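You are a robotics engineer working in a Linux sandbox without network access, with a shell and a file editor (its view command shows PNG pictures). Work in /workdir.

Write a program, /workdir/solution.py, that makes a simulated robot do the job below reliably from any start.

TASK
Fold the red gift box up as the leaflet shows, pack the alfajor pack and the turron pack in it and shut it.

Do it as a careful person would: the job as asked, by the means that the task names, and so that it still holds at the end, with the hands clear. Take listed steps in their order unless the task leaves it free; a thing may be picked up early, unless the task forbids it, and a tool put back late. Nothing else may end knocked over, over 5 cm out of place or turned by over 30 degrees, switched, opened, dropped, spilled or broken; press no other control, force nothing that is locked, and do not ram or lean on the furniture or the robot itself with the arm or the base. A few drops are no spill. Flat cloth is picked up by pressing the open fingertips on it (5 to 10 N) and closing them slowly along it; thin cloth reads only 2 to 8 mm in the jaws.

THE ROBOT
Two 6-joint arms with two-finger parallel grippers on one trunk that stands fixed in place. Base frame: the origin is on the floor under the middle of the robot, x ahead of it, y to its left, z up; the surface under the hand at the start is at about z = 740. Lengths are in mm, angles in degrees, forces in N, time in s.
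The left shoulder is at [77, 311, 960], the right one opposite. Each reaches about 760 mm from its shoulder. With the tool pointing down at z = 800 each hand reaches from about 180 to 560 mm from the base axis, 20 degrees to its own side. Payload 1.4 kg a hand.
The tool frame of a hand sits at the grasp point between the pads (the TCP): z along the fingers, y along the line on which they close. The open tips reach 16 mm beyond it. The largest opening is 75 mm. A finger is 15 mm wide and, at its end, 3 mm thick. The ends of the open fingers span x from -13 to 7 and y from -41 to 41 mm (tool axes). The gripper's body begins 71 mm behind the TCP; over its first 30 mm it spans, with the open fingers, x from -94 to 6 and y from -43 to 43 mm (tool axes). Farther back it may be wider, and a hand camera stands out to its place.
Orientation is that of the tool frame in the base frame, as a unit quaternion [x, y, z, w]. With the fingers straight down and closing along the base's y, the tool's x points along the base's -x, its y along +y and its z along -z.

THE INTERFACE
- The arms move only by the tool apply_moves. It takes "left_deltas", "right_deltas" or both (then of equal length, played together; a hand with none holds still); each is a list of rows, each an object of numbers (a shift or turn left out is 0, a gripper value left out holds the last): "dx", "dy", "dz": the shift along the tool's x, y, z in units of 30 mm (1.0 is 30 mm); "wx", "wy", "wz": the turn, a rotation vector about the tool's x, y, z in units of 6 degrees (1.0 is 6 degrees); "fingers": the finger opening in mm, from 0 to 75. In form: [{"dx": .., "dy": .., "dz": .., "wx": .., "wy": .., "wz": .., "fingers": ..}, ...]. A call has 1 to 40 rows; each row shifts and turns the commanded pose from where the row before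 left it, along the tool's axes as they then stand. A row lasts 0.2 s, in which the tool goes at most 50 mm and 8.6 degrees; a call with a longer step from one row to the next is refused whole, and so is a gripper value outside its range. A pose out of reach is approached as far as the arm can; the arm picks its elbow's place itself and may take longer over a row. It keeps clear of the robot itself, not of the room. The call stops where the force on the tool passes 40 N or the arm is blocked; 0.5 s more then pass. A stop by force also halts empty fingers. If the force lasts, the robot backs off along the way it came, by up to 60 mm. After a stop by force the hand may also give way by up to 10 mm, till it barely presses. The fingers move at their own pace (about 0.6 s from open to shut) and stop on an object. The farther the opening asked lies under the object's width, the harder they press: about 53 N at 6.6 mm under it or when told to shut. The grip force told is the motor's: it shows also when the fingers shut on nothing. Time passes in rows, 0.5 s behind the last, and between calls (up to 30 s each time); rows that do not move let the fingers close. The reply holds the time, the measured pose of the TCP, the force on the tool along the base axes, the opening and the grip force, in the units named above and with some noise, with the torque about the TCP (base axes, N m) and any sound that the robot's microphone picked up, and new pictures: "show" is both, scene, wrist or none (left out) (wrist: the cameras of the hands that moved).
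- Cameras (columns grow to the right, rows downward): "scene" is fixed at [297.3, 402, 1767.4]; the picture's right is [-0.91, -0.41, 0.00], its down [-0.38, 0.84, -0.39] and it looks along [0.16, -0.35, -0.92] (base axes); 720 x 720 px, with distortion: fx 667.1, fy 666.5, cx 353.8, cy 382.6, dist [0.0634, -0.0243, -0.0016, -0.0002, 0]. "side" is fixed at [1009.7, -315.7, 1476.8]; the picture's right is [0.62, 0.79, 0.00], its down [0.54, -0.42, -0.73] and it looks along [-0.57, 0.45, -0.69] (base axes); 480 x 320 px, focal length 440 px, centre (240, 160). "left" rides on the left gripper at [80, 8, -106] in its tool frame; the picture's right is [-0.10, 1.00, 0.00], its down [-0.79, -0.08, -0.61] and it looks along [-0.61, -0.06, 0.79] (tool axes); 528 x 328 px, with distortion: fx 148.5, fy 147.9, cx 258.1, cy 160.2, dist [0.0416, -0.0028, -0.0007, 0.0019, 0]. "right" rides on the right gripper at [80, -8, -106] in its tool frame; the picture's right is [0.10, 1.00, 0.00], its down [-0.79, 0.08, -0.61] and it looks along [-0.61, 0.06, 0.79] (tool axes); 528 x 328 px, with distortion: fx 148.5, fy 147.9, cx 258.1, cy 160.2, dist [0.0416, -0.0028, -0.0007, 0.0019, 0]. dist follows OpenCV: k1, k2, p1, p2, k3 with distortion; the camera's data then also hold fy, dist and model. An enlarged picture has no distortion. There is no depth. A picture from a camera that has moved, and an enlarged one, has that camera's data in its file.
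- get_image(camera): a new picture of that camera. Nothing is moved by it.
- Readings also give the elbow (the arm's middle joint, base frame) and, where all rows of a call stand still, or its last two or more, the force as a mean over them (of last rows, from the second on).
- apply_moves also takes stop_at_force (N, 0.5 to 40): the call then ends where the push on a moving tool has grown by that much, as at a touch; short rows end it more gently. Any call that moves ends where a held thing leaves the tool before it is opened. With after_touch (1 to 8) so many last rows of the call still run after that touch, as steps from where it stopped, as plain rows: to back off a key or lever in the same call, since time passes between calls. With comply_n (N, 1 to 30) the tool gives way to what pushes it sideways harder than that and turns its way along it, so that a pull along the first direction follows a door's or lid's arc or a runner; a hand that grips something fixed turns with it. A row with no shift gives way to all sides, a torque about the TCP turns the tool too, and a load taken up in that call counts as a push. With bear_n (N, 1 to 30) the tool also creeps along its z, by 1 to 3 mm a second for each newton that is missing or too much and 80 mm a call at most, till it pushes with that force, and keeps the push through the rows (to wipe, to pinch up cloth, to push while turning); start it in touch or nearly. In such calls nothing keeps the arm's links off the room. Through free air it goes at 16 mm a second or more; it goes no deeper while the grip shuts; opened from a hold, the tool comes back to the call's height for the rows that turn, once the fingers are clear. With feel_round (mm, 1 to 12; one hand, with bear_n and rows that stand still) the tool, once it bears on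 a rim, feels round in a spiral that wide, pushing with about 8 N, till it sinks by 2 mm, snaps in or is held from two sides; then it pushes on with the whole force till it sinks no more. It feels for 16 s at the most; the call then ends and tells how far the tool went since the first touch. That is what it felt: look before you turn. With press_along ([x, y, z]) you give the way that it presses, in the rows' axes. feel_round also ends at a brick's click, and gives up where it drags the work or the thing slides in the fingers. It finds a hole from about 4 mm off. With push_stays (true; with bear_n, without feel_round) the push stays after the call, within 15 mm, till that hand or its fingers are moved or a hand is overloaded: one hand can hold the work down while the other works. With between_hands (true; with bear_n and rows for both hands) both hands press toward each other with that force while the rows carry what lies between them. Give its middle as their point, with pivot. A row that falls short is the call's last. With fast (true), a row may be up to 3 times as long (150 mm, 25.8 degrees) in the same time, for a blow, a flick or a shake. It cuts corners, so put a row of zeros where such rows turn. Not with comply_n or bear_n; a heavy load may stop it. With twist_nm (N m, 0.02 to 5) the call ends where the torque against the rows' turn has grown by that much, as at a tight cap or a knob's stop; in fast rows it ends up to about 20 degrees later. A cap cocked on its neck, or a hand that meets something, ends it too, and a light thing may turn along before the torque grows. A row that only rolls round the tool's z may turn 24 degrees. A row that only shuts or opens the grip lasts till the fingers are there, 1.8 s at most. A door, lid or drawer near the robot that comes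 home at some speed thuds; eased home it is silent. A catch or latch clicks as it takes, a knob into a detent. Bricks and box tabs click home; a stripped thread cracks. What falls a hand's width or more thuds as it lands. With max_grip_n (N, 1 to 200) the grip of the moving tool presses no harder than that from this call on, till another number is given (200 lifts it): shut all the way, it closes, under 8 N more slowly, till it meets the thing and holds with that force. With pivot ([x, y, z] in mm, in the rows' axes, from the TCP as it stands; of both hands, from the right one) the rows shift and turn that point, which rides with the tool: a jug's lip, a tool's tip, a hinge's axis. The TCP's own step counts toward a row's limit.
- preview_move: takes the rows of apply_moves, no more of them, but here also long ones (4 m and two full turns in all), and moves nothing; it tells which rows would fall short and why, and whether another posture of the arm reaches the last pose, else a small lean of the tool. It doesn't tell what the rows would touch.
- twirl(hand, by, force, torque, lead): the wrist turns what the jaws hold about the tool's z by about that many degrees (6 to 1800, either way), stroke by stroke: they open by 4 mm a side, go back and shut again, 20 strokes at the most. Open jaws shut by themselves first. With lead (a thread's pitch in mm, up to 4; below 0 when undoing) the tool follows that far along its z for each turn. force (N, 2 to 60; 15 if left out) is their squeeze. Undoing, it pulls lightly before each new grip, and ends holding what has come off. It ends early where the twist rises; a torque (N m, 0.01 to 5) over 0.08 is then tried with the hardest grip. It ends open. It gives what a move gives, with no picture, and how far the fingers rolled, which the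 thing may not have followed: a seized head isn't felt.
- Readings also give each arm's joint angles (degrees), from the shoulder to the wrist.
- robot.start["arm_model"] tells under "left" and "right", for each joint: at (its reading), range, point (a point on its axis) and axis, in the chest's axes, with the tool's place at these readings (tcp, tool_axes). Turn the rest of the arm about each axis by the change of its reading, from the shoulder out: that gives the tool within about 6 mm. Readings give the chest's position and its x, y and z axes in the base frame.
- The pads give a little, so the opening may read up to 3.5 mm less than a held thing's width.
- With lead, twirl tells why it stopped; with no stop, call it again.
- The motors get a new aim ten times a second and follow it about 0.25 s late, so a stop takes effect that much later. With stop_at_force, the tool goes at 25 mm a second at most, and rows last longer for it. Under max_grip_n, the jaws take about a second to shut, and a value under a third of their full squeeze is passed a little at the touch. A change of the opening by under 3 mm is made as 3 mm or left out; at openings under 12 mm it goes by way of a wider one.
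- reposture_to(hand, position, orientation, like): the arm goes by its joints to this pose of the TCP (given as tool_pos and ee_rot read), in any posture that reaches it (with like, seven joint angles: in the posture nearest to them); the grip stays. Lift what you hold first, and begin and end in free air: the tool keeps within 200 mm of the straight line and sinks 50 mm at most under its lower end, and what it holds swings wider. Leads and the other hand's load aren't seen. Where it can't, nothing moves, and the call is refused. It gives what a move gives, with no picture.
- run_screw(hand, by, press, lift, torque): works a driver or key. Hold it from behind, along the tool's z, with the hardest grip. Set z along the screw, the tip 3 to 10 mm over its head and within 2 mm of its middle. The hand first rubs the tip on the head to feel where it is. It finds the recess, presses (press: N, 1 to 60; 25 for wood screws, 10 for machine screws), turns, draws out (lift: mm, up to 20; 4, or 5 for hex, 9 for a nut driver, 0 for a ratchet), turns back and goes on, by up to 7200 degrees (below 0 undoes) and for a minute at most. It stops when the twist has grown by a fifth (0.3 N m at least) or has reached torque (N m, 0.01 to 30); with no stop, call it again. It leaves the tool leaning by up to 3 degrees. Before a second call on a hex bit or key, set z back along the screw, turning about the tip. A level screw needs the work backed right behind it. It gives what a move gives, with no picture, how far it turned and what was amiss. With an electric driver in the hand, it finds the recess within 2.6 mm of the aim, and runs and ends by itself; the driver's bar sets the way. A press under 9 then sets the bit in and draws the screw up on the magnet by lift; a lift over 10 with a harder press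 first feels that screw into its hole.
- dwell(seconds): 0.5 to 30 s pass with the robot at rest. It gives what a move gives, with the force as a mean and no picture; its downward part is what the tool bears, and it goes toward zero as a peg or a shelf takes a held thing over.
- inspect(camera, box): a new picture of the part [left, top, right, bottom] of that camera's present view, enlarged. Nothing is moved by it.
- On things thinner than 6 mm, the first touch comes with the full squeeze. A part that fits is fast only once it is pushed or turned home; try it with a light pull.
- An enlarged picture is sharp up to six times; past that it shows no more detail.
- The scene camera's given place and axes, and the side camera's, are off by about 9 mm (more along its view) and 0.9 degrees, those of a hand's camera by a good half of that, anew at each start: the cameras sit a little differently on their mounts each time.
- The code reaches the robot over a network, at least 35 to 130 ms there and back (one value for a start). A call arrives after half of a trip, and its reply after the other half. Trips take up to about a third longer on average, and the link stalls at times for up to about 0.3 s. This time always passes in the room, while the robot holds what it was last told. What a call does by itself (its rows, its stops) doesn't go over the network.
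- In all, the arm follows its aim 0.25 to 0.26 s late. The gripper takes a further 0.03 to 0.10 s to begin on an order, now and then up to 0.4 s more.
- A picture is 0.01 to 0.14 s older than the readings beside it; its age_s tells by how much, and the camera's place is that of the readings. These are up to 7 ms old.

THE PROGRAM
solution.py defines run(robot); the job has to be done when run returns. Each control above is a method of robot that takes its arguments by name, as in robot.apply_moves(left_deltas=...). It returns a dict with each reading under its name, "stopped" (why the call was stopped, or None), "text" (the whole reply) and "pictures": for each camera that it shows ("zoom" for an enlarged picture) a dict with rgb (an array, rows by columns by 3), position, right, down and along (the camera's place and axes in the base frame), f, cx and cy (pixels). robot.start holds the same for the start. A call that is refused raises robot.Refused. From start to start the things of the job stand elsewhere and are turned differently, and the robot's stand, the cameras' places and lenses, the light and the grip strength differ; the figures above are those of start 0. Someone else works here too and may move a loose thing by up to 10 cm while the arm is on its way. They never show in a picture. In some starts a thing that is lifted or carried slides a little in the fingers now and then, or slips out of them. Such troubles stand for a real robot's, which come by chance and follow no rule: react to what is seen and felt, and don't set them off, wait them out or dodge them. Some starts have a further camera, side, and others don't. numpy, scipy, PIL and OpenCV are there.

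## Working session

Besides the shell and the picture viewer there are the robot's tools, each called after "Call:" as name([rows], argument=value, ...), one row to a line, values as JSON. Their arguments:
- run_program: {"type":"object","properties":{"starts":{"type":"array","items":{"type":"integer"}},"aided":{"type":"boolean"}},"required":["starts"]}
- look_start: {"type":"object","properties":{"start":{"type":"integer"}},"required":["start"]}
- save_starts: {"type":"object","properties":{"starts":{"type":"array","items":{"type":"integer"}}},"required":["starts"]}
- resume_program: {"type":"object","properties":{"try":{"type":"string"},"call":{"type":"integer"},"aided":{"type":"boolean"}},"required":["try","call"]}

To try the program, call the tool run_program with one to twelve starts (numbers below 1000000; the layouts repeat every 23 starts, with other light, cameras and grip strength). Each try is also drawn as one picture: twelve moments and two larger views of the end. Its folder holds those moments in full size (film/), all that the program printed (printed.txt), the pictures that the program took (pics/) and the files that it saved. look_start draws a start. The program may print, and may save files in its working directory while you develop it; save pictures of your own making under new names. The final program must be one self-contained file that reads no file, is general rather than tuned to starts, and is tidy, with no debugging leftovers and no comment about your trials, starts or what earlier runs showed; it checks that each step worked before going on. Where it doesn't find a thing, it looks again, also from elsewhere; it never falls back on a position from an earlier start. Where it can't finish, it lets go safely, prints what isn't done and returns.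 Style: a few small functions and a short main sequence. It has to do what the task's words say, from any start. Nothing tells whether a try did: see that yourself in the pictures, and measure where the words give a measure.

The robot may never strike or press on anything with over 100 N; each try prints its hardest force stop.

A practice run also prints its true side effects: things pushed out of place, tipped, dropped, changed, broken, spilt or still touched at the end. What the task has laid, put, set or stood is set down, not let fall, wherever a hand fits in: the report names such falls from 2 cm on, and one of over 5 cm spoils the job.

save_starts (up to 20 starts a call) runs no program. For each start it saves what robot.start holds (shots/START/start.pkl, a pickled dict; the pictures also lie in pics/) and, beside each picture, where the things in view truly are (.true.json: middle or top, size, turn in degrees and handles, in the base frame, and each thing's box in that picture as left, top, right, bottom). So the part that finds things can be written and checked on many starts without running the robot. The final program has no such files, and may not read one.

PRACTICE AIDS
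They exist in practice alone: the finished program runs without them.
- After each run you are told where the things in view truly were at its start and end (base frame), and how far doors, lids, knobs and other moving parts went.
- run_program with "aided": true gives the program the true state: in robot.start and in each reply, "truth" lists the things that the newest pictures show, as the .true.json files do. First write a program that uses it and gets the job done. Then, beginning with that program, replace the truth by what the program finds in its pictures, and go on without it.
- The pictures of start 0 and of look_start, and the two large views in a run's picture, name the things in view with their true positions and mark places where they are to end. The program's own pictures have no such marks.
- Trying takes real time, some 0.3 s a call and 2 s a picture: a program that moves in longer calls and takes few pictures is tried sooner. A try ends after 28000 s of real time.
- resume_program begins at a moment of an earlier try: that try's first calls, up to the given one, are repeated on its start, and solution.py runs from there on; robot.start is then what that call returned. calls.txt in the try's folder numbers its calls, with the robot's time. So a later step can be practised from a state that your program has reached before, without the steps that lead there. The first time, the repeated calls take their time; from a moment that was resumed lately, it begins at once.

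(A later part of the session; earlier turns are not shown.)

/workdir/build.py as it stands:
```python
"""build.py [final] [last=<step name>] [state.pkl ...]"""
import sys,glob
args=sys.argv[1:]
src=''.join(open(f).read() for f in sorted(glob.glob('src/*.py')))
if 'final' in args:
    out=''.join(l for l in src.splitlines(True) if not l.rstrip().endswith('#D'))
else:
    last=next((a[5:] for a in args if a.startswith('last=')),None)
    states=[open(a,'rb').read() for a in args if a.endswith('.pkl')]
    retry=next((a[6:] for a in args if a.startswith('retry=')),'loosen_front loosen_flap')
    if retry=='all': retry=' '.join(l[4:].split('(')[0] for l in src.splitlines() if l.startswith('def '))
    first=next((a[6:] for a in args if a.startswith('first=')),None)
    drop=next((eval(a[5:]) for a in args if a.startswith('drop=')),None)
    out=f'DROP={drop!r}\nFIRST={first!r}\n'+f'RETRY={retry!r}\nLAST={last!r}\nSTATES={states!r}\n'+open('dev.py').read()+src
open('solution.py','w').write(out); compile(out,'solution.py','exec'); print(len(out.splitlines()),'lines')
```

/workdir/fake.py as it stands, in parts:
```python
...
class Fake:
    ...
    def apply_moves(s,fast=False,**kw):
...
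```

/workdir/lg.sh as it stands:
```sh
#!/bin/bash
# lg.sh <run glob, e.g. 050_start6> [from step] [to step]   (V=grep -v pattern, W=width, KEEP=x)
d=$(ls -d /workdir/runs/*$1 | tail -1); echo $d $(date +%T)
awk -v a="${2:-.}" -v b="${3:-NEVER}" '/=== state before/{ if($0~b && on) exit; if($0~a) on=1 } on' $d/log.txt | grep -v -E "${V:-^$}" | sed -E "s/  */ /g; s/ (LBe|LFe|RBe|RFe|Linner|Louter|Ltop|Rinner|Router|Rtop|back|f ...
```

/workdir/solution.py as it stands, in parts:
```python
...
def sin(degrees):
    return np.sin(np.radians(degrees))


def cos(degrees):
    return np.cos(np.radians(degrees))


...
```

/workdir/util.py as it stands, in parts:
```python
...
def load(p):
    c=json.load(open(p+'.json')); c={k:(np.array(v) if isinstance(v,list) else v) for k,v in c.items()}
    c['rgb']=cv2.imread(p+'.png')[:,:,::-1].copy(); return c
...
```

```bash
cd /workdir && KEEP=x W=170 ./lg.sh "063_*" | sed -E 's/truth \(.*\) /truth /' | awk '/w 47/{on=1} on' | grep truth | head -24; python3 - <<'E'
import pickle,glob
st=pickle.load(open(sorted(glob.glob('/workdir/runs/063_start97/look_*'))[-1],'rb'))
for k,t in st['truth'].items(): print(k,t)
E
```

```text
[221 371s] truth back=69 front=72 LBe=76 LFe=78 RBe=112 RFe=111 Rinner=27 Router=96 Rtop=52
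[225 380s] truth back=68 front=92 LBe=76 LFe=79 RBe=99 RFe=90 Rinner=32 Router=90 Rtop=54
[227 384s] truth back=91 LBe=78 LFe=78 RBe=90 RFe=90 Rinner=32 Router=90 Rtop=55
[229 389s] truth back=91 front=83 LBe=78 LFe=78 RBe=90 RFe=90 Rinner=88 Router=90 Rtop=67
[231 390s] truth back=91 front=83 LBe=78 LFe=78 RBe=90 RFe=90 Rinner=112 Router=90 Rtop=68
[234 396s] truth back=91 front=91 LBe=77 LFe=79 RBe=90 RFe=90 Rinner=112 Router=90 Rtop=68
[236 397s] truth back=91 front=91 LBe=77 LFe=79 RBe=90 RFe=90 Rinner=112 Router=90 Rtop=68
[238 398s] truth back=91 front=91 LBe=77 LFe=79 RBe=90 RFe=90 Rinner=112 Router=90 Rtop=68
[240 399s] truth back=91 front=91 LBe=77 LFe=79 RBe=90 RFe=90 Rinner=111 Router=90 Rtop=69
[242 401s] truth back=91 front=91 LBe=77 LFe=79 RBe=90 RFe=90 Rinner=110 Router=90 Rtop=69
[244 402s] truth back=91 front=91 LBe=77 LFe=79 RBe=90 RFe=90 Rinner=109 Router=90 Rtop=70
[246 403s] truth back=91 front=91 LBe=77 LFe=80 RBe=90 RFe=90 Rinner=109 Router=90 Rtop=70
[248 404s] truth back=91 front=91 LBe=77 LFe=80 RBe=90 RFe=90 Rinner=109 Router=90 Rtop=70
[250 408s] truth back=91 front=91 LBe=77 LFe=80 RBe=90 RFe=90 Rinner=111 Router=90 Rtop=69
[253 414s] truth back=83 front=91 LBe=76 LFe=88 RBe=90 RFe=90 Rinner=113 Router=90 Rtop=67
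[255 418s] truth back=91 front=91 LBe=81 LFe=78 RBe=90 RFe=90 Rinner=113 Router=90 Rtop=67
[257 419s] truth back=91 front=91 LBe=81 LFe=78 RBe=90 RFe=90 Rinner=113 Router=90 Rtop=67
[259 420s] truth back=91 front=91 LBe=81 LFe=78 RBe=90 RFe=90 Rinner=112 Router=90 Rtop=68
[261 422s] truth back=91 front=91 LBe=81 LFe=78 RBe=90 RFe=90 Rinner=112 Router=90 Rtop=68
[263 423s] truth back=91 front=91 LBe=81 LFe=78 RBe=90 RFe=90 Rinner=111 Router=90 Rtop=69
[265 424s] truth back=91 front=91 LBe=81 LFe=78 RBe=90 RFe=90 Rinner=110 Router=90 Rtop=69
[267 425s] truth back=91 front=91 LBe=81 LFe=78 RBe=90 RFe=90 Rinner=110 Router=90 Rtop=70
[269 429s] truth back=91 front=91 LBe=82 LFe=78 RBe=90 RFe=90 Rinner=109 Router=90 Rtop=71
[272 435s] truth back=91 front=91 LBe=77 LFe=82 RBe=90 RFe=90 Rinner=111 Router=90 Rtop=68
red gift box {'name': 'red gift box', 'centre': [421.0, 141.0, 742.0], 'size': [186.0, 118.0, 3.0], 'yaw': -85.0, 'tilt': 0, 'foot_top_z': [740.0, 743.0], 'call': 214}
alfajor pack {'name': 'alfajor pack', 'centre': [379.0, -212.0, 758.0], 'size': [105.0, 48.0, 20.0], 'yaw': -73.0, 'tilt': 0, 'foot_top_z': [748.0, 768.0], 'call': 214}
inside {'name': 'red gift box inside', 'top': [425.0, 141.0, 743.0], 'size': [142.0, 91.0], 'yaw': -85.0, 'call': 214}
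turron pack {'name': 'turron pack', 'centre': [464.0, -177.0, 758.0], 'size': [105.0, 48.0, 20.0], 'yaw': -73.0, 'tilt': 0, 'foot_top_z': [748.0, 768.0], 'call': 214}
left inner wall {'name': 'red gift box left inner wall', 'centre': [404.0, 337.0, 742.0], 'handles': [[402.0, 362.0, 742.0]], 'moves': 'turns', 'axis': [1.0, 0.08, 0.0], 'pivot': [407.0, 306.0, 741.0], 'now': 0.3, 'shut_open': [90.0, 0.0], 'call': 211}
left wall top {'name': 'red gift box left wall top', 'centre': [407.0, 302.0, 742.0], 'moves': 'turns', 'axis': [1.0, 0.08, 0.0], 'pivot': [407.0, 299.0, 742.0], 'now': -0.2, 'shut_open': [90.0, 0.0], 'call': 214}
left outer wall {'name': 'red gift box left outer wall', 'centre': [410.0, 267.0, 742.0], 'moves': 'turns', 'axis': [1.0, 0.08, 0.0], 'pivot': [413.0, 234.0, 742.0], 'now': 0.0, 'shut_open': [90.0, 0.0], 'call': 214}
left front ear {'name': 'red gift box left front ear', 'centre': [371.0, 232.0, 778.0], 'handles': [[391.0, 238.0, 779.0]], 'moves': 'turns', 'axis': [0.25, 0.02, -0.97], 'pivot': [346.0, 225.0, 774.0], 'now': 78.2, 'shut_open': [90.0, 0.0], 'call': 214}
left back ear {'name': 'red gift box left back ear', 'centre': [458.0, 241.0, 779.0], 'handles': [[437.0, 244.0, 783.0]], 'moves': 'turns', 'axis': [0.33, 0.03, 0.94], 'pivot': [483.0, 236.0, 773.0], 'now': 76.4, 'shut_open': [90.0, 0.0], 'call': 214}
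left lid wing {'name': 'red gift box left lid wing', 'centre': [512.0, 255.0, 857.0], 'handles': [[514.0, 279.0, 868.0]], 'moves': 'turns', 'axis': [0.34, 0.03, 0.94], 'pivot': [513.0, 231.0, 855.0], 'now': 0.2, 'shut_open': [90.0, 0.0], 'call': 214}
front wall {'name': 'red gift box front wall', 'centre': [354.0, 135.0, 773.0], 'moves': 'turns', 'axis': [-0.08, 1.0, 0.0], 'pivot': [362.0, 136.0, 742.0], 'now': 75.4, 'shut_open': [90.0, 0.0], 'call': 214}
back wall {'name': 'red gift box back wall', 'centre': [490.0, 147.0, 772.0], 'moves': 'turns', 'axis': [0.08, -1.0, 0.0], 'pivot': [479.0, 146.0, 742.0], 'now': 70.4, 'shut_open': [90.0, 0.0], 'call': 214}
lid {'name': 'red gift box lid', 'centre': [521.0, 149.0, 857.0], 'moves': 'turns', 'axis': [0.08, -1.0, 0.0], 'pivot': [501.0, 148.0, 803.0], 'now': -0.3, 'shut_open': [90.0, 0.0], 'call': 214}
tuck flap {'name': 'red gift box tuck flap', 'centre': [536.0, 151.0, 943.0], 'handles': [[542.0, 151.0, 963.0]], 'moves': 'turns', 'axis': [0.1, -1.0, 0.0], 'pivot': [528.0, 150.0, 915.0], 'now': -1.4, 'shut_open': [90.0, 0.0], 'call': 203}
right front ear {'name': 'red gift box right front ear', 'centre': [387.0, 42.0, 778.0], 'handles': [[408.0, 38.0, 779.0]], 'moves': 'turns', 'axis': [-0.25, -0.02, 0.97], 'pivot': [361.0, 46.0, 774.0], 'now': 76.1, 'shut_open': [90.0, 0.0], 'call': 211}
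right back ear {'name': 'red gift box right back ear', 'centre': [474.0, 48.0, 779.0], 'handles': [[455.0, 40.0, 782.0]], 'moves': 'turns', 'axis': [-0.33, -0.03, -0.94], 'pivot': [498.0, 57.0, 773.0], 'now': 73.8, 'shut_open': [90.0, 0.0], 'call': 211}
right lid wing {'name': 'red gift box right lid wing', 'centre': [523.0, 43.0, 860.0], 'handles': [[529.0, 20.0, 872.0]], 'moves': 'turns', 'axis': [-0.26, -0.03, -0.97], 'pivot': [521.0, 67.0, 858.0], 'now': 0.3, 'shut_open': [90.0, 0.0], 'call': 203}
right outer wall {'name': 'red gift box right outer wall', 'centre': [431.0, 20.0, 758.0], 'moves': 'turns', 'axis': [-1.0, -0.08, 0.0], 'pivot': [429.0, 48.0, 741.0], 'now': 29.4, 'shut_open': [90.0, 0.0], 'call': 214}
right wall top {'name': 'red gift box right wall top', 'centre': [434.0, -11.0, 775.0], 'moves': 'turns', 'axis': [-1.0, -0.08, 0.0], 'pivot': [433.0, -8.0, 773.0], 'now': 1.0, 'shut_open': [90.0, 0.0], 'call': 214}
right inner wall {'name': 'red gift box right inner wall', 'centre': [436.0, -42.0, 793.0], 'handles': [[438.0, -62.0, 806.0]], 'moves': 'turns', 'axis': [-1.0, -0.08, 0.0], 'pivot': [434.0, -14.0, 777.0], 'now': 0.5, 'shut_open': [90.0, 0.0], 'call': 214}
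sweets board {'name': 'sweets board', 'centre': [422.0, -199.0, 744.0], 'size': [140.0, 190.0, 8.0], 'yaw': -73.0, 'tilt': 0, 'foot_top_z': [740.0, 748.0], 'call': 214}
```

```bash
cd /workdir && cat > /tmp/x_tab.py <<'E'
import numpy as np
from scipy.spatial.transform import Rotation
def run(robot):
    s='right'
    R=Rotation.from_quat(robot.start['right_ee_rot']).as_matrix(); down=(R.T@[0,0,-1.]).tolist()
    def show(tag,r):
        t={x['name'].replace('red gift box ',''):x.get('now') for x in robot.get_image(camera='left')['truth']}
        o,tp,i=(t.get(s+k,np.nan) for k in(' outer wall',' wall top',' inner wall'))
        a=np.radians(np.cumsum([o-90,tp,i])); L=np.array([65.1,6.8,62.9])
        print(f"{tag:14s} {r['clock']:.0f} w {r[s+'_gripper_width']} g {r[s+'_grasp_force']:.0f} F {r[s+'_contact_force']} z {r[s+'_tool_pos'][2]} | {o} {tp} {i} u {L@np.sin(a):.2f} z {1.5+L@np.cos(a):.2f} ears {t.get('right front ear')} {t.get('right back ear')} {t.get('front wall')} {t.get('back wall')}",r['stopped'] or '','CLICK' if 'click' in r['text'] else '')
    def mv(tag,f,n=3,d=0,**kw):
        row={'dx':0} if f is None else {'dx':0,'fingers':f}
        first=dict(row,**dict(zip(('dx','dy','dz'),[x*d/30 for x in down])))
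        r=robot.apply_moves(**{s+'_deltas':[first]+[row]*(n-1)},**kw); show(tag,r); return r
    show('start',robot.start)
    mv('squeeze',0,max_grip_n=200)
    mv('9',9)
    mv('down 4',None,d=4)
    mv('down 4',None,d=4)
    mv('down 2',None,d=2)
    for f in (0,8.6,0,9.2,0,9.6,0,10.2,0,11,0,12,0,14,9.5,0):
        mv(f'f {f}',f)
    r=mv('bear 20',None,8,bear_n=20,press_along=down,push_stays=True); print(r['text'])
    for f in (9.2,0,9.6):
        r=mv(f'bear f {f}',f,8,bear_n=20,press_along=down)
    print(r['text'])
E
cp /tmp/x_tab.py solution.py
```

```text
(no output)
```

Call:
resume_program(try="063_start97", call=234, aided=true)

```text
start 97: the program ran to its end; ended at 441 s after 51 calls; force stops 0; side effects: sweet box right side is still touched; sweet box right inner is still touched; sweet box left front ear is still touched; sweet box right roll is still touched; picture: runs/064_start97/film.png
truly, at the start (base frame, mm): red gift box middle [436.0, 165.0, 741.0], turned -73.0 degrees; alfajor pack middle [379.0, -212.0, 758.0], turned -73.0 degrees; red gift box inside top [439.0, 166.0, 743.0], turned -73.0 degrees; turron pack middle [464.0, -186.0, 758.0], turned -73.0 degrees; red gift box front wall middle [348.0, 139.0, 741.0], turned to 0.0 degrees (shut 90.0, open 0.0); red gift box right front ear middle [382.0, 28.0, 741.0], turned to -0.0 degrees (shut 90.0, open 0.0); red gift box left front ear middle [316.0, 251.0, 741.0], turned to -0.0 degrees (shut 90.0, open 0.0); red gift box right outer wall middle [471.0, 44.0, 741.0], turned to -0.0 degrees (shut 90.0, open 0.0); red gift box left outer wall middle [400.0, 286.0, 741.0], turned to -0.0 degrees (shut 90.0, open 0.0); red gift box right wall top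 middle [482.0, 10.0, 741.0], turned to 0.0 degrees (shut 90.0, open 0.0); red gift box left wall top middle [389.0, 320.0, 741.0], turned to 0.0 degrees (shut 90.0, open 0.0); red gift box back wall middle [523.0, 191.0, 741.0], turned to -0.0 degrees (shut 90.0, open 0.0); red gift box right inner wall middle [492.0, -24.0, 741.0], turned to 0.0 degrees (shut 90.0, open 0.0); red gift box left inner wall middle [379.0, 354.0, 741.0], turned to 0.0 degrees (shut 90.0, open 0.0); red gift box right back ear middle [555.0, 79.0, 741.0], turned to 0.0 degrees (shut 90.0, open 0.0); red gift box left back ear middle [489.0, 302.0, 741.0], turned to 0.0 degrees (shut 90.0, open 0.0)
truly, at the end (base frame, mm): red gift box middle [425.0, 145.0, 741.0], turned -83.0 degrees; alfajor pack middle [379.0, -212.0, 758.0], turned -73.0 degrees; red gift box inside top [429.0, 146.0, 743.0], turned -83.0 degrees; turron pack middle [464.0, -177.0, 758.0], turned -73.0 degrees; red gift box right outer wall middle [437.0, 53.0, 774.0], turned to 89.9 degrees (shut 90.0, open 0.0); red gift box right inner wall middle [436.0, 60.0, 777.0], turned to 108.5 degrees (shut 90.0, open 0.0); red gift box right back ear middle [474.0, 61.0, 776.0], turned to 90.0 degrees (shut 90.0, open 0.0); red gift box right wall top middle [437.0, 56.0, 808.0], turned to 69.4 degrees (shut 90.0, open 0.0); red gift box right front ear middle [405.0, 52.0, 772.0], turned to 89.6 degrees (shut 90.0, open 0.0); red gift box left front ear middle [382.0, 233.0, 772.0], turned to 84.2 degrees (shut 90.0, open 0.0); red gift box left back ear middle [450.0, 245.0, 776.0], turned to 76.4 degrees (shut 90.0, open 0.0); red gift box front wall middle [368.0, 138.0, 774.0], turned to 91.3 degrees (shut 90.0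, open 0.0); red gift box back wall middle [488.0, 153.0, 774.0], turned to 82.6 degrees (shut 90.0, open 0.0); red gift box lid middle [500.0, 155.0, 863.0], turned to -0.4 degrees (shut 90.0, open 0.0); red gift box left lid wing middle [486.0, 260.0, 863.0], turned to 0.2 degrees (shut 90.0, open 0.0); red gift box right lid wing middle [514.0, 50.0, 863.0], turned to -1.3 degrees (shut 90.0, open 0.0)
truly, parts that move: red gift box front wall turns from 90 (shut) to 0 (open) degrees: 0 at the start, 0 to 92.3 on the way, 91.3 at the end; red gift box right front ear turns from 90 (shut) to 0 (open) degrees: -0 at the start, -0 to 110.6 on the way, 89.6 at the end; red gift box left front ear turns from 90 (shut) to 0 (open) degrees: -0 at the start, -0 to 84.2 on the way, 84.2 at the end; red gift box right outer wall turns from 90 (shut) to 0 (open) degrees: -0 at the start, -0 to 95.8 on the way, 89.9 at the end; red gift box left outer wall turns from 90 (shut) to 0 (open) degrees: -0 at the start, -0 to 0.4 on the way, 0.2 at the end; red gift box right wall top turns from 90 (shut) to 0 (open) degrees: 0 at the start, 0 to 69.5 on the way, 69.4 at the end; red gift box left wall top turns from 90 (shut) to 0 (open) degrees: 0 at the start, -0.3 to 0 on the way, -0.2 at the end; red gift box back wall turns from 90 (shut) to 0 (open) degrees: -0 at the start, -0 to 92.3 on the way, 82.6 at the end
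.3 82.4  
f 9.5          429 w 9.2 g 3 F [-0.9, -1.1, 0.5] z 786.8 | 90.2 64.1 115.7 u 6.35 z 6.65 ears 89.8 89.9 91.3 82.4  
f 0            430 w 8.4 g 60 F [-1.3, -0.2, 0.4] z 786.4 | 90.2 64.0 115.9 u 6.24 z 6.66 ears 89.8 89.8 91.3 82.4  
bear 20        433 w 8.4 g 60 F [-9.0, -7.2, 20.6] z 782.6 | 90.3 64.0 115.9 u 6.25 z 6.65 ears 89.9 89.9 91.3 82.4  
clock: 432.7
left_tool_pos: [413.8, 192.9, 815.4]
left_ee_rot: [0.711, -0.561, 0.328, 0.271]
left_contact_force: [-0.4, 0.2, 13.2]
left_mean force: [0.62, 0.06, 12.76]
left_wrist_torque: [0.56, 0.47, -0.01]
left_gripper_width: 19.9
left_grasp_force: 0.2
left_joint angles: [-8.1, 36.7, 0.0, 123.6, 14.9, 39.8, 97.6]
left_elbow: [235.9, 324.9, 1171.9]
right_tool_pos: [446.3, 64.5, 782.6]
right_ee_rot: [-0.041, 0.898, 0.032, 0.437]
right_contact_force: [-9.0, -7.2, 20.6]
right_mean force: [-8.41, -6.64, 17.79]
right_still pressing with: 20
right_wrist_torque: [0.25, 0.52, 0.54]
right_gripper_width: 8.4
right_grasp_force: 59.9
right_joint angles: [51.1, 46.6, 0.0, 98.7, -7.8, 123.3, 32.5]
right_elbow: [192.9, -135.0, 1140.9]
right joints allow a turn about the tool's z of: [80.0, -150.0]
chest position: [-0.5, -0.3, 959.9]
chest axes: [[1.0, 0.0, 0.0007], [0.0, 1.0, 0.0003], [-0.0007, -0.0003, 1.0]]
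bear f 9.2     435 w 10.1 g 4 F [-6.8, -5.3, 18.8] z 781.9 | 90.1 68.5 111.2 u 6.66 z 6.18 ears 89.6 89.7 91.3 82.7  
bear f 0       438 w 8.7 g 60 F [-8.0, -7.9, 19.4] z 782.0 | 90.0 68.8 111.2 u 6.34 z 6.16 ears 89.6 89.6 91.3 82.8  
bear f 9.6     441 w 10.9 g 11 F [-7.9, -7.1, 19.6] z 781.8 | 89.9 69.4 108.5 u 8.66 z 6.15 ears 89.6 90.0 91.3 82.6  
clock: 441.0
left_tool_pos: [413.9, 193.0, 815.5]
left_ee_rot: [0.71, -0.56, 0.328, 0.272]
left_contact_force: [-0.7, 0.2, 14.0]
left_mean force: [0.12, 0.82, 13.49]
left_wrist_torque: [0.6, 0.44, -0.08]
left_gripper_width: 19.9
left_grasp_force: 0.1
left_joint angles: [-8.1, 36.7, 0.0, 123.5, 14.9, 39.8, 97.6]
left_elbow: [235.9, 324.9, 1171.9]
right_tool_pos: [448.1, 67.0, 781.8]
right_ee_rot: [-0.035, 0.897, 0.038, 0.439]
right_contact_force: [-7.9, -7.1, 19.6]
right_mean force: [-6.83, -6.96, 21.21]
right_wrist_torque: [0.15, 0.96, 0.45]
right_gripper_width: 10.9
right_grasp_force: 11.4
right_joint angles: [51.0, 47.1, 0.0, 98.3, -8.4, 123.3, 33.2]
right_elbow: [194.0, -133.8, 1140.1]
right joints allow a turn about the tool's z of: [80.0, -150.0]
chest position: [-0.4, -0.2, 959.9]
chest axes: [[1.0, 0.0, 0.0006], [0.0, 1.0, 0.0003], [-0.0006, -0.0003, 1.0]]
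```

```bash
cd /workdir && grep -E " u [0-9]" runs/064_start97/printed.txt
```

```text
start          396 w 9.5 g 1 F [0.6, 0.2, 1.1] z 783.3 | 90.0 67.8 111.7 u 6.84 z 6.27 ears 89.6 89.6 91.2 91.3  
squeeze        398 w 8.4 g 60 F [0.0, -1.1, -0.2] z 783.4 | 90.1 67.8 112.2 u 6.30 z 6.26 ears 89.6 89.6 91.2 91.3  
9              399 w 9.2 g 2 F [-0.9, -1.2, 0.6] z 783.9 | 90.2 65.0 114.8 u 6.40 z 6.55 ears 89.7 89.9 91.3 82.4  
down 4         401 w 9.2 g 3 F [-2.4, -3.2, 6.3] z 782.6 | 90.2 65.0 114.8 u 6.40 z 6.55 ears 89.8 89.9 91.3 82.5  
down 4         402 w 9.2 g 3 F [-2.6, -1.7, 11.6] z 782.0 | 90.1 66.9 113.0 u 6.37 z 6.36 ears 89.7 89.7 91.3 82.6  
down 2         404 w 9.2 g 3 F [-5.2, -3.9, 13.5] z 781.6 | 90.1 67.5 112.5 u 6.29 z 6.29 ears 89.7 89.7 91.3 82.6  
f 0            405 w 8.4 g 60 F [-4.6, -5.7, 13.7] z 781.6 | 90.1 67.7 112.3 u 6.30 z 6.27 ears 89.7 89.7 91.3 82.7  
f 8.6          407 w 9.0 g 16 F [-4.8, -4.4, 12.8] z 782.4 | 90.0 69.4 110.6 u 6.37 z 6.09 ears 89.6 90.0 91.3 82.4  
f 0            408 w 8.4 g 60 F [-4.9, -6.8, 11.5] z 782.4 | 90.0 69.2 110.8 u 6.36 z 6.11 ears 89.6 89.6 91.3 82.7  
f 9.2          410 w 10.4 g 7 F [-4.3, -4.7, 13.6] z 782.8 | 89.9 69.2 109.4 u 7.89 z 6.15 ears 89.6 90.1 91.3 82.4  
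f 0            411 w 8.4 g 60 F [-5.0, -6.8, 12.1] z 782.5 | 90.0 69.5 110.6 u 6.26 z 6.08 ears 89.6 89.6 91.3 82.7  
f 9.6          413 w 9.8 g 15 F [-2.2, -4.7, 11.4] z 783.4 | 89.9 69.3 110.5 u 6.57 z 6.12 ears 89.6 90.0 91.3 82.4  
f 0            415 w 8.4 g 60 F [-2.5, -2.0, 9.2] z 783.4 | 90.0 69.1 111.0 u 6.24 z 6.13 ears 89.6 89.6 91.3 82.7  
f 10.2         417 w 10.6 g 3 F [-2.8, -2.2, 13.8] z 783.5 | 90.1 67.9 110.5 u 8.07 z 6.27 ears 89.6 90.2 91.3 82.4  
f 0            418 w 8.4 g 44 F [-1.5, -1.8, 11.4] z 783.2 | 90.0 68.3 111.7 u 6.32 z 6.21 ears 89.6 89.6 91.3 82.7  
f 11           421 w 10.9 g 1 F [0.1, 0.0, 0.6] z 786.2 | 90.0 66.4 111.7 u 8.32 z 6.46 ears 89.6 89.8 91.3 82.6  
f 0            423 w 8.4 g 42 F [-0.7, -1.0, 0.4] z 786.3 | 90.1 66.7 113.2 u 6.36 z 6.38 ears 89.7 89.7 91.3 82.6  
f 12           424 w 11.8 g 1 F [1.0, 1.2, 1.0] z 786.5 | 89.9 65.8 111.4 u 9.27 z 6.58 ears 89.6 89.6 91.3 82.5  
f 0            426 w 8.4 g 60 F [-0.8, -0.8, 0.0] z 786.4 | 90.2 66.0 114.0 u 6.23 z 6.44 ears 89.7 89.8 91.3 82.6  
f 14           427 w 14.3 g 1 F [-0.1, -0.4, 0.6] z 786.6 | 89.8 64.0 110.3 u 12.34 z 7.04 ears 89.6 89.5 91.3 82.4  
f 9.5          429 w 9.2 g 3 F [-0.9, -1.1, 0.5] z 786.8 | 90.2 64.1 115.7 u 6.35 z 6.65 ears 89.8 89.9 91.3 82.4  
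f 0            430 w 8.4 g 60 F [-1.3, -0.2, 0.4] z 786.4 | 90.2 64.0 115.9 u 6.24 z 6.66 ears 89.8 89.8 91.3 82.4  
bear 20        433 w 8.4 g 60 F [-9.0, -7.2, 20.6] z 782.6 | 90.3 64.0 115.9 u 6.25 z 6.65 ears 89.9 89.9 91.3 82.4  
bear f 9.2     435 w 10.1 g 4 F [-6.8, -5.3, 18.8] z 781.9 | 90.1 68.5 111.2 u 6.66 z 6.18 ears 89.6 89.7 91.3 82.7  
bear f 0       438 w 8.7 g 60 F [-8.0, -7.9, 19.4] z 782.0 | 90.0 68.8 111.2 u 6.34 z 6.16 ears 89.6 89.6 91.3 82.8  
bear f 9.6     441 w 10.9 g 11 F [-7.9, -7.1, 19.6] z 781.8 | 89.9 69.4 108.5 u 8.66 z 6.15 ears 89.6 90.0 91.3 82.6  
```

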